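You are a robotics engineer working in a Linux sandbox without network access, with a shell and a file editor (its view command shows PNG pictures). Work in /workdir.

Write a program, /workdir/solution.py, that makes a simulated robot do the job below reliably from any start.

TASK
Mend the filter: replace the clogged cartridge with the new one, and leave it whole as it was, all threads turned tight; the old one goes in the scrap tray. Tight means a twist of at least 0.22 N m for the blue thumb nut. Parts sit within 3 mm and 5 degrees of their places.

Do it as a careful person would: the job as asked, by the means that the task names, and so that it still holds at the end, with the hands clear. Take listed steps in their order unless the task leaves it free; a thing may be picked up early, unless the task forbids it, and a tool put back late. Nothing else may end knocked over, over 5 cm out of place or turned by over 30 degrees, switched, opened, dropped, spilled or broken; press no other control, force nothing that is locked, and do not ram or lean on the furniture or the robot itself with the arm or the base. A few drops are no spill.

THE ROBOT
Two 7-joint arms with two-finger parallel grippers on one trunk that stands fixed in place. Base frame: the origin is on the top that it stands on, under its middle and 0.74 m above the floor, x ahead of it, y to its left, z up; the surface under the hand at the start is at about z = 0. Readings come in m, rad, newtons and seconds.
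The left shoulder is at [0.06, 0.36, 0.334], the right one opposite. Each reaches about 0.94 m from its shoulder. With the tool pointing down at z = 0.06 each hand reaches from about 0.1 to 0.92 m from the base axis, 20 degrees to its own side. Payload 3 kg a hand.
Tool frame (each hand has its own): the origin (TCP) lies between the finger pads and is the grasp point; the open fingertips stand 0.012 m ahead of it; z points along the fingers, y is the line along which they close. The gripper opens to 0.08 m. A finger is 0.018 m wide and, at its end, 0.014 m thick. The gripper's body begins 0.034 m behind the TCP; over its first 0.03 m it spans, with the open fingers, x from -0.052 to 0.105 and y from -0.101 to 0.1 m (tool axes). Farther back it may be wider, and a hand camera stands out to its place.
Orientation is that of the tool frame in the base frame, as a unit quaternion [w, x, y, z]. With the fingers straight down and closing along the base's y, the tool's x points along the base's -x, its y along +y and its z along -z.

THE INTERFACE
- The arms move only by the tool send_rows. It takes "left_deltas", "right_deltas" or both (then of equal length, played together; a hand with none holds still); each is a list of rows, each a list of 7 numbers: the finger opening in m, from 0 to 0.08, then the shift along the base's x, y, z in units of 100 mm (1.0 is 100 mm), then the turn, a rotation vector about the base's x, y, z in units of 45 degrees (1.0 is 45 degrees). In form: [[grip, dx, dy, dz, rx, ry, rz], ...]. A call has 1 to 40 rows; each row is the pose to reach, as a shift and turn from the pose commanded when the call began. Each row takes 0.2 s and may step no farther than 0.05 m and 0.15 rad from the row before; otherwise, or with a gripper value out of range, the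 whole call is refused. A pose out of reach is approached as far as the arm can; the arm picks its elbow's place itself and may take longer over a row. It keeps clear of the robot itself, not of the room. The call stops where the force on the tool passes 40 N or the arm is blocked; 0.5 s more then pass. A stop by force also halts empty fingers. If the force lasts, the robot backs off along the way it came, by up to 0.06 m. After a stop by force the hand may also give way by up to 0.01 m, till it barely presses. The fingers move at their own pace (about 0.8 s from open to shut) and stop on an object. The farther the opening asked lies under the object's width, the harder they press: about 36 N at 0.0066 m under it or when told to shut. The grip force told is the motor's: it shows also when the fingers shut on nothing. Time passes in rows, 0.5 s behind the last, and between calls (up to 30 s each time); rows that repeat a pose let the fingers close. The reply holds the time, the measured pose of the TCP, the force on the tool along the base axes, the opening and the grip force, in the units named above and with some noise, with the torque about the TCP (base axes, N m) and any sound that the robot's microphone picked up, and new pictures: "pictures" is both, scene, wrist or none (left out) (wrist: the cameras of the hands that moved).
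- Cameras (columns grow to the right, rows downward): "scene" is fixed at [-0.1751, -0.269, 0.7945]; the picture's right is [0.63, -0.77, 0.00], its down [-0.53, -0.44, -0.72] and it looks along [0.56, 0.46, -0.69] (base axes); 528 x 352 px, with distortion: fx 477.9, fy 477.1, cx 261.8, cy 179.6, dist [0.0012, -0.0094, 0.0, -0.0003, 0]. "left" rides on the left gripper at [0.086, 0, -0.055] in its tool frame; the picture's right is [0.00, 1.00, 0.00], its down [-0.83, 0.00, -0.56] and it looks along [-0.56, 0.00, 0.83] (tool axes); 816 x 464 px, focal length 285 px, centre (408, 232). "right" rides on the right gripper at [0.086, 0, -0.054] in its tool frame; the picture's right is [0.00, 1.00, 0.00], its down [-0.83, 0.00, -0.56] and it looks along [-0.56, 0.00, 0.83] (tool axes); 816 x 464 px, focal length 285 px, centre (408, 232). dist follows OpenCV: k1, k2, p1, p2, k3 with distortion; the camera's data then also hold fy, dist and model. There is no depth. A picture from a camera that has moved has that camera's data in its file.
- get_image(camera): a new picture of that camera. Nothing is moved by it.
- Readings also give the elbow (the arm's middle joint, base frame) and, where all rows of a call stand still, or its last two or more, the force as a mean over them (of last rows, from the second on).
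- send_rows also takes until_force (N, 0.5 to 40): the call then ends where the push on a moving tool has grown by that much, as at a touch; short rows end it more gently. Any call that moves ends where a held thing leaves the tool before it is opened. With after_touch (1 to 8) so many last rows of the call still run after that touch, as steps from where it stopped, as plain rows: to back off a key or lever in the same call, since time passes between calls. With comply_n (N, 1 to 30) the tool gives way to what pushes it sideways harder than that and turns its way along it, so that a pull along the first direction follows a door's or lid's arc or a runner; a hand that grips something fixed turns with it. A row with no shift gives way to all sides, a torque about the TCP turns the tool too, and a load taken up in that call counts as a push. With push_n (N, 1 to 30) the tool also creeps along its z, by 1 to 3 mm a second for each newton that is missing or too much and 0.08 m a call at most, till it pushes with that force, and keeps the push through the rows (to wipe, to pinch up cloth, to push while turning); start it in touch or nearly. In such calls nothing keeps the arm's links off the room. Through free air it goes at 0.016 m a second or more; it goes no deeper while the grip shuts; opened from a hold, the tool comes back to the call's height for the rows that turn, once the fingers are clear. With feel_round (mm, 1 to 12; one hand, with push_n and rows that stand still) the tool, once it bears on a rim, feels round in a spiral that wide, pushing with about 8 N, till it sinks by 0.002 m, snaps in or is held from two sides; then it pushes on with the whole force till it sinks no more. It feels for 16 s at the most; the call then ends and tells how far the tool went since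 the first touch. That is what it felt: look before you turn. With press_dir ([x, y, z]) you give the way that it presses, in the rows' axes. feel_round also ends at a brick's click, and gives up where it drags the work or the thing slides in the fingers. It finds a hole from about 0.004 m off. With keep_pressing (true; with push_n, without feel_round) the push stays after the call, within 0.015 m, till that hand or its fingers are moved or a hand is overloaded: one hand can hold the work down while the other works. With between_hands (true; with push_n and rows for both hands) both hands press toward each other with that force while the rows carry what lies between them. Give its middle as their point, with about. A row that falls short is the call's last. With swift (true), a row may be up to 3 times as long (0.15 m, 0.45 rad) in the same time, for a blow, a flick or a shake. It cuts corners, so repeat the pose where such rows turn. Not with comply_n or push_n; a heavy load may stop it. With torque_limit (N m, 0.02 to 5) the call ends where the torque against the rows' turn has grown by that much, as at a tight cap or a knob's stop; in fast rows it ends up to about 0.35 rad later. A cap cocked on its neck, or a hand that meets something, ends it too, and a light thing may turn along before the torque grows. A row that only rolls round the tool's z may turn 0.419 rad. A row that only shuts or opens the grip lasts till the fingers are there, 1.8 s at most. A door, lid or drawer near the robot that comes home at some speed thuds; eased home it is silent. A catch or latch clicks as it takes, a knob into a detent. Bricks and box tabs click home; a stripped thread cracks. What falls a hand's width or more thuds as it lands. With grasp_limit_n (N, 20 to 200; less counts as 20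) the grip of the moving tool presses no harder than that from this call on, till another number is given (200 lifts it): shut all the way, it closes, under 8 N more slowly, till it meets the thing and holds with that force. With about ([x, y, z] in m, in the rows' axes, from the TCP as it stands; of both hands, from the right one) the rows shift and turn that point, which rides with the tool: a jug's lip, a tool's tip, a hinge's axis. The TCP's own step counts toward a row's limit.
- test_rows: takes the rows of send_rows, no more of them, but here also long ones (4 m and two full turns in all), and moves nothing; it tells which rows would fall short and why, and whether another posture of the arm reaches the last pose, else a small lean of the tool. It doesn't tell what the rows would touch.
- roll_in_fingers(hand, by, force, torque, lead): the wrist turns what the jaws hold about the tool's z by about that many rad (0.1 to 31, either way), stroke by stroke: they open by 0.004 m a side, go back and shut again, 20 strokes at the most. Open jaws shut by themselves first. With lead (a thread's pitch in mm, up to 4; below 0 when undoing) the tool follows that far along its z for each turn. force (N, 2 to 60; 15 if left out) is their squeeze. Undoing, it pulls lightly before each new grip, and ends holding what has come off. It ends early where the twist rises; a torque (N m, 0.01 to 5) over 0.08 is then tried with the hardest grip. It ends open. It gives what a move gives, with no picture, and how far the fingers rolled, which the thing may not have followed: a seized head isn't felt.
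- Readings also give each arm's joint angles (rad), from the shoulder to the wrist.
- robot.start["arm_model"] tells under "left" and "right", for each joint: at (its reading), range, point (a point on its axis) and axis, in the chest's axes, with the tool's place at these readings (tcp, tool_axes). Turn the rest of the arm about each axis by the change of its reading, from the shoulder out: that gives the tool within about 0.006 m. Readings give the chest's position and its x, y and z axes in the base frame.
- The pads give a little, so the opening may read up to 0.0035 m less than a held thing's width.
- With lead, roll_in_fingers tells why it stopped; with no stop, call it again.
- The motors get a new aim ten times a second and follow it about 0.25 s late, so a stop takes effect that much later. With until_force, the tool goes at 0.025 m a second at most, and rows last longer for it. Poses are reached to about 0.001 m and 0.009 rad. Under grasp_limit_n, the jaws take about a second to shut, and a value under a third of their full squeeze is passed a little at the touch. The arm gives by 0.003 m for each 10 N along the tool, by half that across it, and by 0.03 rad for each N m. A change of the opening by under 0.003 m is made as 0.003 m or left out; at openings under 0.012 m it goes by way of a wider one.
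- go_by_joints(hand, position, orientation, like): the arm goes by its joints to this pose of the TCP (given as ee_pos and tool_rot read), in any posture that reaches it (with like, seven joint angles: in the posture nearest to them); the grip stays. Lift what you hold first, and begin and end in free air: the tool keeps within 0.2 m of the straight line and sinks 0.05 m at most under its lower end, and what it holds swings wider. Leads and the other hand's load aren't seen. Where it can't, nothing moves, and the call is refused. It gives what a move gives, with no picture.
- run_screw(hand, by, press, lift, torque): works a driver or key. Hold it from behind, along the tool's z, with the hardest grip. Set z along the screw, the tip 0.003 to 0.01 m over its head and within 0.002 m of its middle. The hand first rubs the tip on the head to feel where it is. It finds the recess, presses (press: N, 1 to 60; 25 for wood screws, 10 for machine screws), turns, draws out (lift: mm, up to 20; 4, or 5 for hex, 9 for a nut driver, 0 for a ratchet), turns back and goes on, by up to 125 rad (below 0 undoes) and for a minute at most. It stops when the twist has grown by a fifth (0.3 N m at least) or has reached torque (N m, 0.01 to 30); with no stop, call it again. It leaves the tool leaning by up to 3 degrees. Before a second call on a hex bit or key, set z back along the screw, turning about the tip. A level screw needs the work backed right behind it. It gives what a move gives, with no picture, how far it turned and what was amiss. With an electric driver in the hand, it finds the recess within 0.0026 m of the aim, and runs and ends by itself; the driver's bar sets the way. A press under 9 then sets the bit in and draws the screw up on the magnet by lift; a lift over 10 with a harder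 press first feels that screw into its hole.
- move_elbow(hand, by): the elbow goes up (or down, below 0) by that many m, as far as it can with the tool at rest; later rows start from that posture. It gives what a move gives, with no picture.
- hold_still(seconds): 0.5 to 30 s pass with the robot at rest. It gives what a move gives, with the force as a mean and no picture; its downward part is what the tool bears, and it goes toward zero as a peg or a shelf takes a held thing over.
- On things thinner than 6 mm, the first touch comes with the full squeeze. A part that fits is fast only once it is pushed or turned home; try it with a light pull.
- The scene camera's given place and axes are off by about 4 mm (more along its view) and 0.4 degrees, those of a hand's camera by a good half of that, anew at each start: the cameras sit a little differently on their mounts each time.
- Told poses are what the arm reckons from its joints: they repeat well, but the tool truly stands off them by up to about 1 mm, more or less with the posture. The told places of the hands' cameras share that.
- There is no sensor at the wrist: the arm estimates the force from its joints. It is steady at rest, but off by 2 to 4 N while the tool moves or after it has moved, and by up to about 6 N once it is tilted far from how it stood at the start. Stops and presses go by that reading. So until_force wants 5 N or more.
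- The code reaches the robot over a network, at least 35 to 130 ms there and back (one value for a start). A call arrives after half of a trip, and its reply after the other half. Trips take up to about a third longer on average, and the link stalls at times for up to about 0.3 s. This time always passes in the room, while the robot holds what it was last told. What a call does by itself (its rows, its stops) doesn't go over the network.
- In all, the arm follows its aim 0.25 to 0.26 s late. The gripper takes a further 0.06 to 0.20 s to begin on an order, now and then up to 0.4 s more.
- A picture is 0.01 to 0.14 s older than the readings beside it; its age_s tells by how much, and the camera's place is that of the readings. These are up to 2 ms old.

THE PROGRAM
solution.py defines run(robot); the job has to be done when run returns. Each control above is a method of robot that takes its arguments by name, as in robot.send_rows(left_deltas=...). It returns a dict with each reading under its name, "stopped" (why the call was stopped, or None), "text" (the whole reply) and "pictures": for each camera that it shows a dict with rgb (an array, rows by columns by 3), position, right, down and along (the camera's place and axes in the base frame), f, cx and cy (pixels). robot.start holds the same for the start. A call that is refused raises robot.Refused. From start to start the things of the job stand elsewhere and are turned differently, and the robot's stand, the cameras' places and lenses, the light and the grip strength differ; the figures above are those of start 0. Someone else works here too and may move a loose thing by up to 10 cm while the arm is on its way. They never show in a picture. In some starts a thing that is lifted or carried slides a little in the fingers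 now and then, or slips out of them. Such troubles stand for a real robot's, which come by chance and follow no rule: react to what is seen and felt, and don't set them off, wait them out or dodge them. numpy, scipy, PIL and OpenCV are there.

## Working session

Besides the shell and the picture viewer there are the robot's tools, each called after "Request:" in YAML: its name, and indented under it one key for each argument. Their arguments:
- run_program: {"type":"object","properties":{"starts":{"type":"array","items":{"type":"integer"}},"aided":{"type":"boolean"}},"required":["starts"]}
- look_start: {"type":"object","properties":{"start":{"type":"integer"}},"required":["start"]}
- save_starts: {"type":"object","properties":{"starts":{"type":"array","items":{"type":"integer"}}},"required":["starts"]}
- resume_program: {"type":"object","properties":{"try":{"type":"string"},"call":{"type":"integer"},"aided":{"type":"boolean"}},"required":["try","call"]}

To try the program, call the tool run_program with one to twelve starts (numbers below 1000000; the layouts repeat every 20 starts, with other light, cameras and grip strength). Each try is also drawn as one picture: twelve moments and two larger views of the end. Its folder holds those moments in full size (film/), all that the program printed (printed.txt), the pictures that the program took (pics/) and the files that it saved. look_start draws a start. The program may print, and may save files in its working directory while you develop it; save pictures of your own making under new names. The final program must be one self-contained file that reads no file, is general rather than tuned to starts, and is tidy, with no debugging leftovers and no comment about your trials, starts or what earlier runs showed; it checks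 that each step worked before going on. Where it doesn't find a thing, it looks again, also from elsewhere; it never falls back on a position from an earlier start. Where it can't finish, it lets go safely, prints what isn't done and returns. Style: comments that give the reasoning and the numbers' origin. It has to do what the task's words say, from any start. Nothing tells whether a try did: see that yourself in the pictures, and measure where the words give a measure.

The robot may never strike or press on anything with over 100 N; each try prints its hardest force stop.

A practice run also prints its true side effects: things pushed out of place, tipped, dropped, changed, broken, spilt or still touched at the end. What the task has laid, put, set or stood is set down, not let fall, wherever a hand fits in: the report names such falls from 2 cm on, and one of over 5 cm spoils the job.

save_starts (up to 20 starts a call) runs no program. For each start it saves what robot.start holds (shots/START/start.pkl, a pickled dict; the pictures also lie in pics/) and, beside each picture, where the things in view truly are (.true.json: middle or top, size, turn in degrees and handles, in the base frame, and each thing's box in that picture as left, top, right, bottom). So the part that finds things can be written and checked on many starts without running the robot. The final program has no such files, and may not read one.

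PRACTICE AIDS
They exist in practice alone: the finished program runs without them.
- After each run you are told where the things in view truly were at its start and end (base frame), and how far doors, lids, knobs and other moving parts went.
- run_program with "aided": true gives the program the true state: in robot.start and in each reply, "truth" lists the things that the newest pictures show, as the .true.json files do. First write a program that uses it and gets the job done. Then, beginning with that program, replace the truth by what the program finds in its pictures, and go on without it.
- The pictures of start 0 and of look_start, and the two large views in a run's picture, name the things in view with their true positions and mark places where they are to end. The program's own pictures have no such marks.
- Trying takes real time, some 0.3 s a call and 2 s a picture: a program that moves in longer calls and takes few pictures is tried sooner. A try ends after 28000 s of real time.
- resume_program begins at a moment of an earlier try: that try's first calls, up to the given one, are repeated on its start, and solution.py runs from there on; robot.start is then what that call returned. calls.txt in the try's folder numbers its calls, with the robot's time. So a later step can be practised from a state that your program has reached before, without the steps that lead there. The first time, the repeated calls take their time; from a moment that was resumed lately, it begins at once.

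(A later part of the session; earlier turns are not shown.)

```bash
cd /workdir && cat dev/p3.py
```

```text
# ---------------------------------------------------------------- looking
SEEN = .33    # fit quality: a thing that is there scores 0.45 or more, chance 0.25 or less


def end_shift(part, pose, other):
    """How far a part's ends lie from where they were."""
    swing = (unit(pose[3:]) - unit(other[3:])) * part.height / 2
    return max(np.linalg.norm(pose[:3] - other[:3] + side * swing) for side in (-1, 1))


def track(part, views, pose, least=SEEN):
    """The exact pose of a part that rests within a few mm of pose, or None."""
    swing = .03 if abs(pose[5]) < .9 else 1e-4
    found, quality = refine(views, part_model(part), pose, (.003, .003, .001, swing, swing, swing))
    return np.r_[found[:3], unit(found[3:])] if quality > least else None


class Eyes:
    """Finds the things with the right hand's camera and keeps the bench up to date."""

    def __init__(self, hand, bench):
        self.hand, self.arm, self.bench = hand, hand.arm, bench
        self.mount = np.zeros(6)

    def look(self):
        reply = self.arm.robot.get_image(camera=self.arm.side)
        opening = self.arm.opening + (.005 if self.hand.part else 0)    # the pads give round a held part
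        return View(reply['pictures'][self.arm.side], self.arm.tcp, self.arm.axes, opening, self.mount)

    def look_at(self, point, height=.21, yaw=0.):
        """Look down on a point, from as near above it as the upright hand gets (0.32 to 0.72 m out)."""
        out = np.hypot(*(point[:2] - SHOULDER[:2]))
        tcp = np.r_[SHOULDER[:2] + (point[:2] - SHOULDER[:2]) * np.clip(out, .32, .72) / out, height]
        if out > .75 or out < .29:    # the camera looks 34 degrees ahead: turn it toward the point
            yaw = bearing(point) + (0 if out > .75 else 2.8)
        yaw = bearing(tcp) - np.clip(wrap(bearing(tcp) - yaw + .8) - .8, -3.1, 1.55)
        self.hand.travel(Plan(tcp, tool_axes(yaw)))
        return self.look()

    def lookouts(self, first=None):
        """Pictures from above a likely place, then of the whole board from three sides."""
        if first is not None:
            yield self.look_at(first, .26)
        along = plan_axes(self.bench.board[2])[1][:2]
        for turn in (0, 1.6, 3.0):
            for offset in (-.1, .1, -.25, .28):
                point = self.bench.board[:2] + offset * along
                yield self.look_at(point, .32, bearing(point) + turn - .8)

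    def flat_guesses(self, step):
        """Places on the board and up to 0.13 m round it, short of the wall."""
        xy = grid(np.arange(.08, .7, step), np.arange(-.55, .75, step))
        return xy[within(xy, self.bench.board, BOARD_HALF, -.13)]

    def survey(self):
        """Find the board and the whole filter on it, and calibrate the camera on the filter."""
        guesses = grid(np.arange(.2, .55, .01), np.arange(-.3, .45, .01), np.arange(-.35, .36, .035))
        for y in (.09, -.05, .25):
            self.arm.go(np.array([.3, y, .33]), tool_axes(0.), rest=1)
            view = self.look()
            board, quality = best_fit([view], board_model, scan(view, board_model, guesses, 4, 8), (.01, .01, .03))
            if quality > SEEN:
                break
        else:
            raise Setback('the board is not to be seen')
        self.bench.board = board
        self.find_head(view)
        self.calibrate()
        view.remount(self.mount)
        self.bench.board = refine([view], board_model, board, (.003, .003, .01))[0]
        self.find_tray(view)

    def calibrate(self):
        """The camera sits up to some mm off its told place. Pictures of one thing from opposite
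        sides and two heights show by how much, since the error turns with the hand."""
        head, model = self.bench.head, head_model(DOME, NUT)
        views = [self.look_at(head, height, bearing(head) + turn)
                 for height, turn in ((.3, -1.5), (.3, 1.6), (.205, 1.6), (.205, .05), (.205, -1.5))]
        found, _ = refine(views, model, np.r_[head, np.zeros(6)], [.005, .005, .03] + [.003] * 3 + [.005] * 3,
                          (14, 11, 9, 7, 5, 4, 3, 2, 1.5, 1.5), free_mount=True)
        if min(refine([view], model, found[:3], [1e-5] * 3, [1.5])[1] for view in views) < SEEN:
            raise Setback('the pictures of the filter disagree')
        self.mount = found[3:]
        self.bench.move_head(found[:3])

    def find_flat(self, name, model, last, view, yaws, tint=None):
        """Find the head or the tray: where it was last, else anywhere, else from elsewhere."""
        def views():
            yield view
            yield from self.lookouts(last)

        for view in views():
            if last is not None:
                place, quality = refine([view], model, last, (.003, .003, .03))
                if quality > SEEN:
                    return place
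            xy = self.flat_guesses(.007)
            guesses = np.vstack([np.column_stack([xy, np.full(len(xy), yaw)]) for yaw in yaws])
            place, quality = best_fit([view], model, scan(view, model, guesses, 2.2, 6), (.005, .005, .1))
            if quality > SEEN and (tint is None or view.tint(model(place, view.eye, 8)[0]) > tint):
                return place
        raise Setback(f'the {name} is not to be seen')

    def head_as_seen(self):
        stack = self.bench.stack
        return head_model(*stack[2:] or stack)    # the dome blurs what is in it

    def find_head(self, view):
        yaws = np.radians(np.arange(-90, 90, 7.5))
        self.bench.move_head(self.find_flat('filter', self.head_as_seen(), self.bench.head, view, yaws))

    def find_tray(self, view):
        yaws = np.radians(np.arange(-45, 45, 7.5))
        self.bench.tray = self.find_flat('tray', tray_model, self.bench.tray, view, yaws, tint=.6)    # it is red

    def on_rod(self, part, view):
        """The pose of a part that sits on the rod at any height, or None."""
        model, head = part_model(part), self.bench.head
        guesses = np.array([standing(part, head, foot) for foot in np.arange(part.seat - .002, ROD_TOP, .001)])
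        pose, quality = best_fit([view], model, scan(view, model, guesses, 2, 3),
                                 (.0005, .0005, .003, .003, .003, 1e-4))
        low, high = part.tint
        if quality > SEEN and low < view.tint(hull(part, pose, .8)) < high:
            return np.r_[pose[:3], UP]
        return None

    def hide_others(self, view, part, nearer_than=np.inf):
        shapes = self.bench.head_shapes() + [hull(p, pose) for p, pose in self.bench.poses.items() if p is not part]
        for points in shapes:
            if np.linalg.norm(points - view.eye, axis=1).min() < nearer_than:
                view.hide(points)

    def candidates(self, part, view):
        """Poses, best first, at which a part may stand or lie in this picture."""
        self.hide_others(view, part)
        model, fits = part_model(part), []
        lying = plan_axes(np.radians(np.arange(0, 180, 12)))[0]
        for step, height, axes in ((.0035, part.height / 2, [UP]), (.005, part.radius, lying)):
            xy = self.flat_guesses(step)
            middles = np.column_stack([xy, self.bench.level(xy) + height])
            middles = middles[view.free[view.cells(view.pixels(middles))] > 0]
            middles = middles[np.linalg.norm(middles - view.eye, axis=1) < .48]    # farther off it is too small
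            if len(middles):
                guesses = np.vstack([np.hstack([middles, np.tile(axis, (len(middles), 1))]) for axis in axes])
                fits += [refine([view], model, guess, (.004, .004, .003, .1, .1, .1))
                         for guess in scan(view, model, guesses, 1.6, 6)]
        low, high = part.tint
        return [pose for pose, quality in sorted(fits, key=lambda fit: -fit[1])
                if quality > SEEN - .05 and low < view.tint(hull(part, pose, .8)) < high]

    def confirm(self, part, guess):
        """Take a closer look at a candidate from two sides. Returns its pose, or None."""
        views = [self.look_at(guess, yaw=bearing(guess) + turn) for turn in (-.8, .9)]
        for view in views:
            self.hide_others(view, part, np.linalg.norm(guess[:3] - view.eye) - part.radius)
        either_way = [np.r_[guess[:3], way * unit(guess[3:])] for way in (1, -1)]
        fits = [refine(views, part_model(part), pose, (.005, .005, .004, .1, .1, .1), (9, 7, 5, 3, 2, 1.5))
                for pose in either_way]
        pose, quality = max(fits, key=lambda fit: fit[1])
        if quality < SEEN:
            return None
        axis = unit(pose[3:])
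        if part not in (DOME, NUT) and axis[2] < 0:
            axis = -axis
        if abs(axis[2]) > .99:    # within 8 degrees of standing or 4 of lying, it does so exactly
            axis = UP * np.sign(axis[2])
        elif abs(axis[2]) < .07:
            axis = unit(axis * [1, 1, 0])
        return np.r_[pose[:3], axis]

    def search(self, part, last):
        """Look for a part that isn't where it was: first on the rod, then all over the bench."""
        bench = self.bench
        if last is not None and np.hypot(*(last[:2] - bench.head[:2])) < .06:
            pose = self.on_rod(part, self.look_at(bench.head))
            if pose is not None:
                bench.poses[part] = pose
                bench.stack.append(part)
                return
        for view in self.lookouts(last):
            for guess in self.candidates(part, view)[:2]:
                pose = self.confirm(part, guess)
                if pose is not None:
                    bench.poses[part] = pose
                    return

    def check_hold(self):
        """See how the held part really sits in the fingers, for it may have slid. Returns the picture."""
        view, arm, part, hold = self.look(), self.arm, self.hand.part, self.hand.hold

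        def model(held, eye, count):
            return part_model(part)(in_base(held, arm.tcp, arm.axes), eye, count)

        swings = Rotation.from_rotvec(np.radians(np.arange(-30, 31, 3))[:, None] * [0, 1, 0])
        swung = np.hstack([swings.apply(hold[:3]), swings.apply(hold[3:])])
        slides = grid(np.arange(-.008, .0081, .002), [0], np.arange(-.006, .018, .002), [0], [0], [0])
        guesses = (swung[:, None] + slides).reshape(-1, 6)
        found, quality = best_fit([view], model, [hold, *scan(view, model, guesses, 3, 2)],
                                  (.003, .0003, .003, .05, .003, .05))
        if quality > SEEN - .05:
            if end_shift(part, found, hold) < .0015:    # both are good to about 0.5 mm: use their mean
                found = (found + hold) / 2
            self.hand.hold = np.r_[found[:3], unit(found[3:])]
        if part is not DOME:
            view.hide(hull(part, self.hand.pose()))
        return view


# ---------------------------------------------------------------- handling
class Hand:
    """The right hand, and the part that it holds."""

    def __init__(self, robot):
        self.arm = Arm(robot, 'right')
        self.part = self.hold = None

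    def pose(self):
        return in_base(self.hold, self.arm.tcp, self.arm.axes)

    def foot_height(self):
        return hull(self.part, self.pose())[:, 2].min()

    def clear_height(self, axes):
        """The TCP's height at which the hand and its load pass 0.015 m over the rod."""
        points = hand_corners(OPEN)
        if self.part:
            points = np.vstack([points, hull(self.part, self.hold)])
        return ROD_TOP + .015 - (points @ axes[2]).min()

    def travel(self, plan):
        """Go up, and across to above the plan's place."""
        arm = self.arm
        yaws, tilts, sways = np.transpose([tool_angles(arm.aim_axes), tool_angles(plan.axes)])
        legs = [plan]
        if np.hypot(tilts, sways).max() > .3 and abs(yaws[1] - yaws[0]) > .8:
            # A tilted hand would sweep a wide circle: turn it upright, half way and well within reach.
            out = (arm.aim + plan.tcp) / 2 - SHOULDER
            middle = SHOULDER + out * np.clip(np.hypot(*out[:2]), .4, .62) / np.hypot(*out[:2])
            legs = [Plan(middle, tool_axes(yaw)) for yaw in yaws] + legs
        height = max(self.clear_height(axes) for axes in [arm.aim_axes] + [leg.axes for leg in legs])
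        if arm.aim[2] < height - .005:
            arm.rise(height, step=.02)
        if not self.part:
            arm.grip = OPEN
        for leg in legs:
            arm.go(np.r_[leg.tcp[:2], max(height, plan.tcp[2])], leg.axes, rest=int(leg is plan))

    def carrying(self, middle, axis, yaw):
        """The plan that brings the held part's middle and axis there, with the tool at about that yaw."""
        axes = tool_axes(yaw, np.arctan2(self.hold[3], -self.hold[5]))
        swing = np.cross(axes @ self.hold[3:], axis)
        axes = Rotation.from_rotvec(swing).as_matrix() @ axes
        return Plan(middle - axes @ self.hold[:3], axes)

    def let_go(self):
        """Open the fingers round the part and draw them up from it. Returns the part's pose."""
        part, pose = self.part, self.pose()
        self.part = self.hold = None
        self.arm.jaws(gape(part))
        self.arm.rise(self.arm.aim[2] + .03, step=.01)
        return pose


# ---------------------------------------------------------------- the job
WHOLE = [NEW, PLATE, DOME, NUT]
THREAD_START = .163            # the nut's foot, where it lies loose on the rod's thread
STROKE = np.radians(300)       # of the wrist's 328 degrees
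STROKE_RISE = .00104           # an M8 thread's pitch of 1.25 mm, over one stroke
TIGHT = .45                    # N m: twice what is asked, as the reading is rough; the head turns at 0.7
MOST_STEPS = 45                # the job takes 14 steps when nothing goes wrong


class Job:
    def __init__(self, robot):
        self.robot, self.bench, self.hand = robot, Bench(), Hand(robot)
        self.arm, self.eyes = self.hand.arm, Eyes(self.hand, self.bench)
        self.sound = 0           # how many parts of WHOLE have been seen to sit right
        self.missing = {NEW: None}    # parts to look for, each with the place where it was last
        self.doubt = False       # whether things may have moved since they were seen

    # ------------------------------------------------------------ the order of the work
    def run(self):
        self.make_room()
        for _ in range(MOST_STEPS):
            try:
                if self.step():
                    return True
            except Setback as why:
                print(f'Setback: {why}.')
                self.doubt = True
        return False

    def step(self):
        """Do the one thing that the state of the work calls for. Returns True when all is done."""
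        bench, stack = self.bench, self.bench.stack
        if bench.tray is None:
            self.eyes.survey()
        elif self.doubt:
            self.take_stock()
        elif self.missing:
            self.find_missing()
        elif stack == WHOLE[:self.sound + 1] and len(stack) > self.sound and self.finish(stack[-1]):
< truncated lines 305-370 >
...e
                unfit.add(kind)
        return None, None

    def pick(self, part, plan):
        """Grip a part and lift it, checking on the way down that it is still there."""
        hand, arm, bench, eyes = self.hand, self.arm, self.bench, self.eyes
        pose = track(part, [eyes.look_at(bench.poses[part], yaw=tool_angles(plan.axes)[0])], bench.poses[part])
        if pose is None or end_shift(part, pose, bench.poses[part]) > .005:
            raise Setback(f'the {part.name} is no longer where it was')
        tcp = plan.tcp + (pose[:3] - bench.poses[part][:3]) * [1, 1, 0]
        pose[2] = bench.poses[part][2]
        bench.poses[part] = pose
        hand.travel(Plan(tcp, plan.axes))
        arm.jaws(gape(part))
        for height, least in ((.04, SEEN), (0, .2)):    # from very near, the dome's outline is faint
            arm.lower(tcp + height * UP)
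            found = track(part, [eyes.look()], pose, least)
            if found is None or np.hypot(*(found - pose)[:2]) > .003:
                raise Setback(f'the {part.name} is no longer where it was')
        arm.jaws(0.)
        if abs(arm.opening - 2 * part.radius + .002) > .0045:    # the pads give by up to 3.5 mm
            raise Setback(f'the fingers did not close round the {part.name}')
        self.lift(part, pose)

    def lift(self, part, pose):
        hand, arm, bench = self.hand, self.arm, self.bench
        hold = in_tool(pose, arm.tcp, arm.axes) * [1, 0, 1, 1, 0, 1]    # the fingers centre and square it
        if part not in (DOME, NUT) and hold[5] > 0:
            hold[3:] *= -1
        hand.part, hand.hold = part, np.r_[hold[:3], unit(hold[3:])]
        del bench.poses[part]
        if part in bench.stack:
            bench.stack.remove(part)
        arm.rise(arm.aim[2] + .01, step=.004)
        arm.rise(hand.clear_height(arm.aim_axes), step=.02)

    def set_down(self, into_tray=False, keep_clear=()):
        """Set the held part down, upright if the hold allows it, and let go only at the touch."""
        hand, arm, bench, part = self.hand, self.arm, self.bench, self.hand.part
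        if arm.aim[2] < hand.clear_height(arm.aim_axes) - .005:
            arm.rise(hand.clear_height(arm.aim_axes), step=.01)
        choices = [(into_tray, lying, keep) for keep in (keep_clear, ()) for lying in (False, True)]
        for _ in range(3):
            plans = (placement(bench, part, hand.hold, *choice) for choice in choices + [(False,) * 2, (False, True)])
            plan = next((plan for plan in plans if plan), None)
            if plan is None:
                raise Setback(f'there is no room for the {part.name}')
            hand.travel(plan)
            before = hand.hold
            self.eyes.check_hold()
            if end_shift(part, hand.hold, before) < .004:
                break
        level = bench.level(in_base(hand.hold, *plan)[:2])
        tcp = plan.tcp + UP * (level - hull(part, in_base(hand.hold, *plan))[:, 2].min())
        arm.lower(tcp + .01 * UP)
        if not arm.move(tcp - .008 * UP, step=.002, until_force=6) or abs(hand.foot_height() - level) > .005:
            raise Setback(f'the {part.name} did not come to rest where it should')
        pose = hand.let_go()
        axis = np.round(pose[3:]) if abs(pose[5]) > .9 else unit(pose[3:] * [1, 1, 0])
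        bench.poses[part] = np.r_[pose[:2], level + (part.height / 2 if axis[2] else part.radius), axis]
        self.look_over(part)

    def bring_within_grip(self, part):
        """A part can't be gripped as it is needed: stand it up, lay it elsewhere or clear round it."""
        bench = self.bench
        plan, _ = self.choose_grasp(part, lambda hold: placement(bench.without(part), part, hold),
                                    lambda hold: placement(bench.without(part), part, hold, lying=True))
        if plan:
            self.pick(part, plan)
            return self.set_down()
        for other in [other for other in bench.poses if other is not part and other not in bench.stack]:
            freed = grasps(bench, part, bench.obstacles([part, other]))
            plan, _ = self.choose_grasp(other, lambda hold: placement(bench.without(other), other, hold))
            if freed and plan:
                self.pick(other, plan)
                return self.set_down(keep_clear=[footprint(freed[0][0])])
        raise Lost(part.name)

    # ------------------------------------------------------------ taking the filter apart
    def take_off(self, part):
        """Take the top part off the rod and stand it on the board."""
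        if part is OLD:
            return self.scrap()
        keep_clear = []
        if part is NUT:
            self.unscrew()
        else:
            plan, _ = self.choose_grasp(part, fits_over_rod)
            if plan is None:
                raise Lost(part.name)
            self.pick(part, plan)
        if part is DOME and self.sound == 0:    # the tall dome must leave the hand room for the flat plate
            spot = placement(self.bench, PLATE, np.r_[0, 0, PLATE.height / 2 + PLATE.grip, -UP])
            keep_clear = [footprint(spot)] if spot else []
        self.set_down(keep_clear=keep_clear)

    def scrap(self):
        bench = self.bench
        self.eyes.find_tray(self.eyes.look_at(bench.tray, .26))
        plan, _ = self.choose_grasp(OLD, lambda hold: placement(bench.without(OLD), OLD, hold, True),
                                    lambda hold: placement(bench.without(OLD), OLD, hold, True, True))
        if plan is None:
            return self.bring_within_grip(OLD)
        self.pick(OLD, plan)
        self.set_down(into_tray=True)

    def reach_nut(self, wrist):
        """Bring the open fingers round the nut on the rod, with the wrist at that angle. Returns its pose."""
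        arm, bench, eyes = self.arm, self.bench, self.eyes
        view = eyes.look_at(bench.head, .215, bearing(bench.head) - wrist)
        eyes.find_head(view)
        pose = eyes.on_rod(NUT, view)
        if pose is None:
            bench.stack.remove(NUT)
            self.missing[NUT] = bench.poses.pop(NUT)
            raise Setback('the thumb nut is not on the rod')
        pose[:2] = bench.head[:2]
        tcp = pose[:3] + (NUT.height / 2 + NUT.grip) * UP
        arm.roll(arm.wrist - wrist)
        arm.go(np.r_[tcp[:2], arm.aim[2]])
        arm.jaws(.05)
        arm.lower(tcp)
        arm.settle(tcp, tool_axes(tool_angles(arm.axes)[0]))
        if track(NUT, [eyes.look()], pose) is None:
            raise Setback('the thumb nut is no longer where it was')
        return pose

    def unscrew(self):
        """Undo the nut stroke by stroke, following its thread, and lift it off once it is free."""
        arm = self.arm
        pose = self.reach_nut(WRIST_STOPS[1] - .28)
        below_tcp = arm.tcp[2] - pose[2]
        for _ in range(12):
            arm.jaws(0.)
            arm.roll(STROKE, STROKE_RISE)
            if arm.aim[2] - below_tcp - NUT.height / 2 > THREAD_START - .0007:
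                # A pull of 3 mm takes 10 N while the thread still holds.
                arm.rise(arm.aim[2] + .003, rest=1)
                if arm.force[2] > -5:
                    return self.lift(NUT, np.r_[arm.tcp - below_tcp * UP, UP])
                arm.rise(arm.aim[2] - .003)
            arm.jaws(.046)
            arm.roll(-STROKE)
        raise Setback('the thumb nut does not come off')

    # ------------------------------------------------------------ building it up again
    def put_on(self, part):
        hand, arm, bench = self.hand, self.arm, self.bench
        plan, _ = self.choose_grasp(part, fits_over_rod)
        if plan is None:
            return self.bring_within_grip(part)
        self.pick(part, plan)
        for _ in range(2):
            if self.thread_on(part):
                bench.stack.append(part)
                bench.poses[part] = np.r_[hand.let_go()[:3], UP]
                return
        raise Setback(f'the {part.name} does not go down the rod')

    def thread_on(self, part):
        """Lower the held part over the rod. Returns whether it got all the way down."""
        hand, arm, bench = self.hand, self.arm, self.bench
        yaws = bearing(bench.head) + np.radians([-45, 0, 45, 90, 135, 180, -90])

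        def over_rod(foot, yaw, shift=np.zeros(3), lean=np.zeros(3)):
            axis = unit(UP + lean)
            return hand.carrying(np.r_[bench.head[:2], foot] + shift + axis * part.height / 2, axis, yaw)

        def usable(yaw):
            plan = over_rod(part.seat, yaw)
            return bench.room(plan.tcp[None], plan.axes[None], gape(part), bench.obstacles(at_rod=True))[0] > 0

        yaw = next((yaw for yaw in yaws if usable(yaw)), yaws[0])
        hand.travel(over_rod(ROD_TOP + .015, yaw))
        place, quality = refine([self.eyes.check_hold()], self.eyes.head_as_seen(), bench.head, (.002, .002, .02))
        if quality < SEEN or not fits_over_rod(hand.hold):
            raise Setback(f'the filter has moved, or the {part.name} has turned in the fingers')
        bench.move_head(place)
        # The tight places: the rod's tip for the flat parts, the last 25 mm for the long ones.
        long = part.height > .05
        near = part.seat + .028 if long else ROD_TOP + .004
        seat = THREAD_START if part is NUT else part.seat
        arm.go(*over_rod(ROD_TOP + .008, yaw), step=.005)
        arm.lower(over_rod(near, yaw).tcp)
        arm.settle(*over_rod(near, yaw))
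        return self.peck(part, seat) if long else self.feel(seat)

    def sink(self, seat):
        """Go down gently to the touch. Returns how far the held part's foot is still above its seat."""
        gap = self.hand.foot_height() - seat
        self.arm.move(self.arm.aim - (gap + .004) * UP, step=.0015, until_force=6)
        return self.hand.foot_height() - seat

    def feel(self, seat):
        """A flat part finds the rod's tip, and the step under its thread, by feeling round."""
        for _ in range(4):
            if self.sink(seat) < .0015:
                return True
            self.arm.send(np.zeros((3, 3)), np.zeros((3, 3)), push_n=6, feel_round=3, press_dir=[0, 0, -1])
        return self.sink(seat) < .0015

    def peck(self, part, seat):
        """A long part would swing in the fingers if it were rubbed round. It is lifted off
        where it catches, and tried again a little to the side."""
        hand, arm = self.hand, self.arm
        rings = [radius * plan_axes(np.arange(count) * 2 * np.pi / count + radius * 1e3)[0]
                 for radius, count in ((.0011, 6), (.0022, 9))]
        gap = self.sink(seat)
        for _ in range(3):    # the dome can catch at the rod's tip, the cup's rim and the rod's step
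            if gap < .0015:
                return True
            caught, start = gap, Plan(arm.aim + .002 * UP, arm.aim_axes)
            # At the cup's rim the dome's top is on the rod already: only its foot may go sideways.
            at_rim = part is DOME and .004 < gap < .012
            top = in_base(hand.hold, *start)[:3] + part.height / 2 * UP
            for shift in np.vstack(rings):
                swing = Rotation.from_rotvec(np.cross(shift, UP) / part.height * at_rim).as_matrix()
                tcp = top + swing @ (start.tcp - top) if at_rim else start.tcp + shift
                arm.go(arm.aim + .002 * UP)
                arm.go(tcp, swing @ start.axes)
                gap = self.sink(seat)
                if gap < caught - .0015 or gap < .0015:
                    break
            else:
                break
        return gap < .0035    # so near its seat, the look that follows decides

    def finish(self, part):
        """Make sure that the part on top of the rod sits right; the nut is screwed tight first."""
        bench, eyes = self.bench, self.eyes
        if part is NUT:
            self.screw_down()
        view = eyes.look_at(bench.head, .215)
        eyes.find_head(view)
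        pose = eyes.on_rod(part, view)
        if pose is None:
            bench.stack.remove(part)
            self.missing[part] = bench.poses.pop(part)
            raise Setback(f'the {part.name} is not on the rod')
        bench.poses[part] = pose
        high = pose[2] - part.height / 2 - part.seat
        if high > .002:
            print(f'The {part.name} sits {high * 1000:.1f} mm too high; it comes off again.')
            self.sound -= part is NUT    # the dome under it is in doubt too
        return high <= .002

    def screw_down(self):
        arm = self.arm
        pose = self.reach_nut(WRIST_STOPS[0] + .3)
        foot = pose[2] - NUT.height / 2
        for _ in range(14):
            arm.jaws(0.)
            # The torque stop comes late in fast strokes, so the last 2 mm are turned at half speed.
            rise = -STROKE_RISE if foot > NUT.seat - .0005 else 0.
            if arm.roll(-STROKE, rise, pace=.41 if foot > NUT.seat + .0028 else .2, torque_limit=.3):
                break
            foot += rise
            arm.jaws(.046)
            arm.roll(STROKE)
        else:
            raise Setback('the thumb nut does not draw tight')
        # Then in small steps, each read at rest: from the arm's estimate of the torque, and from
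        # how far it lags behind its aim, which is 0.03 rad for each N m.
        arm.jaws(.046)
        arm.roll(arm.wrist + 1.)
        arm.jaws(0.)
        last = 0
        for _ in range(30):
            arm.roll(-np.radians(4))
            lag = Rotation.from_matrix(arm.axes @ arm.aim_axes.T).as_rotvec()[2]
            twist = (lag / .03 + arm.torque[2]) / 2
            if min(twist, last) > TIGHT or twist > .65:
                arm.jaws(.046)
                return print(f'The thumb nut is tight, at about {twist:.2f} N m.')
            last = twist
        raise Setback('the thumb nut does not draw tight')

    def leave(self):
        """End with empty hands, clear of the work."""
        if self.hand.part and self.arm.opening > .02:
            self.set_down()
        self.hand.part = None
        if self.arm.grip < .02:
            self.arm.jaws(self.arm.opening + .012)
        self.arm.rise(max(self.arm.aim[2], .3), step=.02)


class Lost(Exception):
    """A part can't be found or reached."""


def fits_over_rod(hold):
    """Whether a part that is held so can go on the rod with the tool tilted by 31 degrees at the most."""
    return abs(upright_tilt(hold)) < np.radians(31)


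def run(robot):
    job = Job(robot)
    try:
        done = job.run()
    except Lost as what:
        print(f'The {what} cannot be found or reached.')
        done = False
    try:
        job.leave()
    except Setback as why:
        print(f'The hand could not get clear: {why}.')
    if done:
        print('The filter is mended, and the clogged cartridge is in the tray.')
    else:
        undone = [f'fitting the {part.name}' for part in WHOLE[job.sound:]]
        undone += [] if job.bench.in_tray(OLD) else ['scrapping the clogged cartridge']
        print('Not done:', ', '.join(undone))
```

```bash
cd /workdir && sed -n 298,375p dev/p3.py
```

```text
        if bench.tray is None:
            self.eyes.survey()
        elif self.doubt:
            self.take_stock()
        elif self.missing:
            self.find_missing()
        elif stack == WHOLE[:self.sound + 1] and len(stack) > self.sound and self.finish(stack[-1]):
            self.sound += 1
        elif len(stack) > self.sound:
            self.take_off(stack[-1])
        elif not bench.in_tray(OLD):
            self.scrap()
        elif self.sound < len(WHOLE):
            self.put_on(WHOLE[self.sound])
        else:
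            self.look_over(OLD)
            return bench.in_tray(OLD)
        return False

    def make_room(self):
        """Both hands come down from under the shelf; the left one waits beside the board."""
        left = Arm(self.robot, 'left')
        try:
            for arm in (left, self.arm):
                arm.rise(.32)
            for place in ((.44, .36, .32), (.36, .68, .32)):
                left.go(np.array(place))
        except Setback as why:
            print(f'Setback: {why}.')

    def take_stock(self):
        """After a setback: free the hand, then see again where everything is."""
        hand, arm, bench = self.hand, self.arm, self.bench
        if hand.part and arm.opening < .02:
            self.missing[hand.part] = hand.pose()
            hand.part = hand.hold = None
        if hand.part:
            self.set_down()
        if arm.grip < .02:
            arm.jaws(max(arm.opening + .012, .03))
        self.eyes.find_head(self.eyes.look_at(bench.head, .26))
        self.eyes.find_tray(self.eyes.look_at(bench.tray, .26))
        for part in [part for part in bench.poses if part not in bench.stack]:
            self.look_over(part)
        self.doubt = False

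    def look_over(self, part):
        """Check that a loose part is where it was; else it counts as missing."""
        last = self.bench.poses.pop(part)
        pose = track(part, [self.eyes.look_at(last)], last)
        if pose is None:
            self.missing[part] = last
        else:
            self.bench.poses[part] = pose

    def find_missing(self):
        for part, last in list(self.missing.items()):
            self.eyes.search(part, last)
            if part in self.bench.poses:
                del self.missing[part]
        if self.missing:
            raise Lost(' and the '.join(part.name for part in self.missing))

    # ------------------------------------------------------------ picking up and setting down
    def choose_grasp(self, part, *uses):
        """The best grip that serves the first use that any grip serves. A use judges a hold."""
        options = grasps(self.bench, part, self.bench.obstacles([part]))
        for use in uses:
            unfit = set()
            for plan, hold in options:
                kind = tuple(hold.round(2))    # many grips differ only by a turn about the part's axis
                if kind not in unfit and use(hold):
                    return plan, use
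                unfit.add(kind)
        return None, None

    def pick(self, part, plan):
        """Grip a part and lift it, checking on the way down that it is still there."""
```

```bash
cd /workdir && cat dev/wrap2.py dev/mk.sh dev/vt.py dev/t1.py dev/common.py dev/lg.sh dev/slides.py; ls runs; nproc; free -g
```

```text
# ---- development wrapper (never part of the final file) ----
import pickle as _pk, time as _tm, traceback as _tb, sys as _sys, builtins as _b
_run = run
_T0 = _tm.time()
DEV = {'truth': {}, 'n': 0, 'state': {}, 'log': None, 'calls': 0, 'job': None}
_SHORT = {'blue thumb nut': 'nut', 'filter dome': 'dome', 'pressure plate': 'plate', 'clogged cartridge': 'old', 'new cartridge': 'new', 'filter head': 'head', 'scrap tray': 'tray', 'filter board': 'board'}
def LOG(*a):
    if DEV['log'] is None: DEV['log'] = open('log.txt', 'w')
    _b.print(*a, file=DEV['log'], flush=True)
def print(*a):
    LOG('PRINT', *a); _b.print(f"#{DEV['calls']}", *a)
def _who(depth):
    fr = _sys._getframe(depth); who = []
    while fr and fr.f_code.co_name not in ('run', 'step'):
        who.append(fr.f_code.co_name); fr = fr.f_back
    return who
_refine = refine
def refine(views, model, guess, spread, *a, **k):
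    x, q = _refine(views, model, guess, spread, *a, **k); w = _who(2)
    if w and w[0] not in ('<listcomp>', 'best_fit', 'candidates'):
        LOG(f"      fit {'<'.join(w[:3])} q={q:.2f} x={np.round(x[:3] * 1000, 1).tolist()} {np.round(x[3:], 3).tolist()} d={np.round((x - guess)[:3] * 1000, 1).tolist()}")
    return x, q
_best = best_fit
def best_fit(views, model, guesses, spread):
    x, q = _best(views, model, guesses, spread)
    if x is not None: LOG(f"      best {'<'.join(_who(2)[:3])} q={q:.2f} x={np.round(x[:3] * 1000, 1).tolist()} {np.round(x[3:], 3).tolist()} d={np.round((x - guesses[0])[:3] * 1000, 1).tolist()}")
    return x, q
_init = Job.__init__
def _init2(self, robot): _init(self, robot); DEV['job'] = self
Job.__init__ = _init2
def _snapshot():
    j = DEV['job']
    if j is None: return None
    b = j.bench
    return dict(board=b.board, tray=b.tray, head=b.head, stack=[p.name for p in b.stack], poses={p.name: v.copy() for p, v in b.poses.items()}, mount=j.eyes.mount, held=j.hand.part and j.hand.part.name, hold=j.hand.hold, sound=j.sound, missing={p.name: v for p, v in j.missing.items()}, grip=j.arm.grip)
class _Spy:
    def __init__(s, robot):
        s.r = robot; s.start = robot.start; s.Refused = robot.Refused; s.told = {}
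        s.eat(robot.start)
    def eat(s, r):
        DEV['state'].update({k: v for k, v in r.items() if k not in ('pictures', 'arm_model', 'truth')})
        out = []
        for t in r.get('truth', []) or []:
            n = _SHORT.get(t['name'])
            if n and 'centre' in t:
                DEV['truth'][n] = t
                o = s.told.get(n)
                if o is not None and (np.abs(np.array(o['centre']) - t['centre']).max() > .0015 or abs(o['tilt'] - t['tilt']) > 1.5 or (n in ('head', 'tray') and abs(o['yaw'] - t['yaw']) > 1.5)):
                    out.append(f"{n}={t['centre']} tilt {t['tilt']} yaw {t['yaw']}"); s.told[n] = t
                elif o is None: s.told[n] = t
        return out
    def __getattr__(s, name):
        f = getattr(s.r, name)
        def call(**kw):
            who = [w for w in _who(2) if w not in ('send', 'move', 'look')]
            try: r = f(**kw)
            except s.Refused as e:
                print('   REFUSED', name, e); raise
            DEV['calls'] += 1
            ch = s.eat(r); S = DEV['state']
            if name == 'get_image':
                DEV['n'] += 1; cam = kw['camera']
                _pk.dump({'pic': r['pictures'][cam], 'r': dict(S), 'truth': dict(DEV['truth']), 'cam': cam, 'call': DEV['calls'], 'job': _snapshot()}, open(f"shot_{DEV['n']:03d}_{'-'.join(who[:3])}.pkl", 'wb'))
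                LOG(f"  #{DEV['calls']} shot {DEV['n']} {'<'.join(who[:4])}", *(['||'] + ch if ch else []))
                return r
            h = 'left' if 'left_deltas' in kw or kw.get('hand') == 'left' else 'right'
            ex = [l.split('; the commanded')[0] for l in r['text'].split('\n') if not l.startswith(('left_', 'right_', 'chest', 't:', 'stops so far', 'left joints', 'right joints'))]
            q = S[h + '_joint angles']
            LOG(f"  #{DEV['calls']} t={S['t']:.0f}/{_tm.time() - _T0:.0f} {h[0]} {'<'.join(who[:4])} p={np.round(np.array(S[h + '_ee_pos']) * 1000, 1).tolist()} F={[float(f) for f in S[h + '_contact_force']]} Tz={S[h + '_torque'][2]} w={S[h + '_gripper_width']} q4={q[3]:.2f} q7={q[6]:.2f}", *ex, *(['||'] + ch if ch else []))
            return r
        return call
def run(robot):
    try: _run(_Spy(robot))
    except Exception: print('CRASH', _tb.format_exc()[-900:])
    _b.print(f"t={DEV['state']['t']:.0f} real={_tm.time() - _T0:.0f} calls={DEV['calls']}")
cat dev/p1.py dev/p2.py dev/p3.py dev/wrap2.py $@ > solution.py; python -c "import solution"
import sys,time; sys.path.insert(0,'/workdir/dev')
from common import *
exec(open('/workdir/dev/p1.py').read()+open('/workdir/dev/p2.py').read()+open('/workdir/dev/p3.py').read())
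PARTS=dict(nut=NUT,dome=DOME,plate=PLATE,old=OLD,new=NEW)
BYNAME={p.name:p for p in PARTS.values()}; SHORT={p.name:k for k,p in PARTS.items()}
def tool(s):
    r=s['r']; return np.array(r['right_ee_pos']),Rotation.from_quat(np.roll(r['right_tool_rot'],-1)).as_matrix()
def mkview(s,mount=None):
    j=s.get('job')
    if mount is None: mount=j['mount'] if j else np.zeros(6)
    return View(s['pic'],*tool(s),s['r']['right_gripper_width']+(.005 if j and j['held'] else 0),mount)
def draw(v,models,box=None,k=3):
    im=cv2.resize(v.picture['rgb'],None,fx=k,fy=k,interpolation=cv2.INTER_CUBIC); allp=[]
    for i,(P,T,W) in enumerate(models):
        uv=v.pixels(P)[W]; allp.append(uv)
        for p in uv:
            ok=v.free[v.cells(p)]
            cv2.circle(im,tuple(int(q) for q in ((p+.5)*k-.5)*16),14,[(0,255,0),(255,0,0),(255,255,0)][i%3] if ok else (255,0,255),-1,cv2.LINE_AA,4)
    if box is None:
        a=np.vstack(allp); lo=np.maximum(a.min(0)-12,0).astype(int); hi=(a.max(0)+12).astype(int); box=(*lo,*hi)
    return im[box[1]*k:box[3]*k,box[0]*k:box[2]*k]
def place(t,off=0): 
    return np.r_[t['centre'][:2],(np.radians(t['yaw']+off)+np.pi/2)%np.pi-np.pi/2]
def allshots(pat,runs='014'):
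    for f in sorted(glob.glob(f'/workdir/runs/{runs}{"" if "start" in runs else "*"}/shot_{pat}.pkl')):
        yield dict(pickle.load(open(f,'rb')),name=f.split('/')[-2]+'/'+os.path.basename(f)[5:8])
def shot(run,n):
    f=glob.glob(f'/workdir/runs/{run}/shot_{n:03d}_*.pkl')[0]; return dict(pickle.load(open(f,'rb')),name=f'{run}/{n}')
import sys,time; sys.path.insert(0,'dev')
from common import truth
exec(open('dev/p1.py').read()+open('dev/p2.py').read())
from vt import place
for s in range(20):
    T=truth(s); b=Bench(); t=T['scrap tray']; b.tray=place(t,90)
    b.board=np.r_[b.tray[:2]-.225*plan_axes(b.tray[2])[1][:2],b.tray[2]]; b.move_head(place(T['filter head'],90)); b.poses[NEW]=np.r_[T['new cartridge']['centre'],UP]
    t0=time.time(); out=[]
    f=lambda p:None if p is None else (np.round(p.tcp[:2],2).tolist(),np.round(np.degrees(tool_angles(p.axes))[:2]).astype(int).tolist())
    def usual(p): return np.r_[0,0,p.height/2+p.grip,0,0,-1]
    for part in (NUT,DOME,PLATE):
        b.stack.pop(); del b.poses[part]
        keep=[footprint(placement(b,PLATE,usual(PLATE)))] if part is DOME else []
        p=placement(b,part,usual(part),keep_clear=keep); b.poses[part]=in_base(usual(part),*p); out.append(f(p))
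    g=next((g,p) for g,h in grasps(b,OLD,b.obstacles([OLD])) if (p:=placement(b,OLD,h,True)))
    out.append(f(g[1])); b.stack.pop(); del b.poses[OLD]
    for part in (NEW,PLATE,DOME,NUT):
        G=grasps(b,part,b.obstacles([part])); out.append((len(G),f(G[0][0])[1])); b.stack.append(part); del b.poses[part]; b.move_head(b.head)
    print(s,np.round(b.head[:2],2),*out,round(time.time()-t0,1))
import json,pickle,numpy as np
def truth(s):
    T={}
    for c in ['scene','left','right']:
        j=json.load(open(f'/workdir/shots/{s}/pics/000_{c}.true.json'))
        for t in j['things']:
            if 'centre' in t: T[t['name']]=t
    return T
def start(s): return pickle.load(open(f'/workdir/shots/{s}/start.pkl','rb'))
import glob,os
from PIL import Image, ImageDraw
def montage(ims,cols,out,scale=1):
    ims=[Image.fromarray(i) if isinstance(i,np.ndarray) else i for i in ims]
    w=int(max(i.size[0] for i in ims)*scale); h=int(max(i.size[1] for i in ims)*scale)
    rows=(len(ims)+cols-1)//cols
    M=Image.new('RGB',(w*cols,h*rows))
    for k,i in enumerate(ims): M.paste(i.resize((int(i.size[0]*scale),int(i.size[1]*scale)),Image.LANCZOS),((k%cols)*w,(k//cols)*h))
    M.save(out)
def shots(run,pat='*'):
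    return [dict(pickle.load(open(f,'rb')),name=os.path.basename(f)) for f in sorted(glob.glob(f'/workdir/runs/{run}*/shot_{pat}.pkl'))]
def label(rgb,t):
    im=Image.fromarray(np.ascontiguousarray(rgb)); ImageDraw.Draw(im).text((3,3),t,fill=(255,255,0)); return im
def ray(pic,u,v):
    return np.array(pic['along'])+np.array(pic['right'])*(u-pic['cx'])/pic['f']+np.array(pic['down'])*(v-pic['cy'])/pic['f']
def onz(pic,u,v,z):
    d=ray(pic,u,v); p=np.array(pic['position']); return p+d*(z-p[2])/d[2]
def proj(pic,P):
    d=np.asarray(P,float)-np.array(pic['position']); w=d@np.array(pic['along'])
    return np.stack([pic['cx']+pic['f']*(d@np.array(pic['right']))/w,pic['cy']+pic['f']*(d@np.array(pic['down']))/w],-1)
import cv2
def ortho(pic,z,x0,x1,y0,y1,res):
    xs=np.arange(x1,x0,-res); ys=np.arange(y1,y0,-res)
    X,Y=np.meshgrid(xs,ys,indexing='ij'); P=np.stack([X,Y,np.full_like(X,z)],-1)
    uv=proj(pic,P).astype(np.float32); w=(P-pic['position'])@pic['along']; uv[w<=0]=-10
    return cv2.remap(pic['rgb'],uv[...,0]-.5,uv[...,1]-.5,cv2.INTER_LINEAR)
#!/bin/sh
# usage: lg.sh run from to
awk -v a=$2 -v b=$3 '{ if (match($0, /^  #[0-9]+/)) { n = substr($0, 4, RLENGTH-3)+0 } if (n>=a && n<=b) print }' runs/$1/log.txt | sed -e 's/stopped in row/row/; s/ (right hand)//; s/^ *//; s/, /,/g' | cut -c1-${4:-210}
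import re,sys,glob,numpy as np
for f in sorted(glob.glob(f'runs/{sys.argv[1]}*/log.txt')):
    last=None; out=[]
    for l in open(f):
        m=re.match(r'  #(\d+) t=(\d+)/\d+ r (\S+) p=(\[.*?\]) .* w=([\d.]+)',l)
        if not m: continue
        n,t,who,p,w=m.groups(); p=np.array(eval(p))
        if 'let_go' in who or who.startswith('jaws'): last=None; continue
        if 'left the tool' in l: out.append(f'#{n} OUT {who[:24]} z={p[2]:.0f} '+l.split('||')[-1].strip()[:70]); last=None; continue
        if not re.search('lift|set_down|thread_on',who) or 'look' in who or 'peck' in who or 'feel' in who: continue
        for name,c,tilt in re.findall(r'(nut|plate|dome|old|new)=(\[.*?\]) tilt (\d+)',l):
            d=np.array(eval(c))*1000-p
            if np.hypot(*d[:2])<12 and -62<d[2]<0 and abs(float(w)-dict(nut=.034,plate=.036,dome=.057,old=.04,new=.04)[name])<.003:
                cur=(name,np.hypot(*d[:2]),d[2],int(tilt))
                if last and last[0]==name and (abs(cur[2]-last[2])>2 or abs(cur[1]-last[1])>2 or abs(cur[3]-last[3])>2):
                    out.append(f'#{n} {name} {who[:24]} side {last[1]:.1f}->{cur[1]:.1f} z {last[2]:.1f}->{cur[2]:.1f} tilt {last[3]}->{cur[3]}')
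                last=cur; break
    print(f.split('/')[1],*out,sep='\n   ')
002_start0
003_start0
004_start8
005_start2
006_start2
007_start1
008_start1
009_start1
010_start0
010_start7
011_start10
011_start11
011_start13
011_start3
011_start4
011_start5
011_start6
011_start9
012_start2
012_start6
013_start6
014_start0
014_start1
014_start10
014_start12
014_start16
014_start2
014_start3
014_start4
014_start5
014_start7
014_start8
014_start9
2
               total        used        free      shared  buff/cache   available
Mem:               3           0           3           0           0           3
Swap:              0           0           0
```

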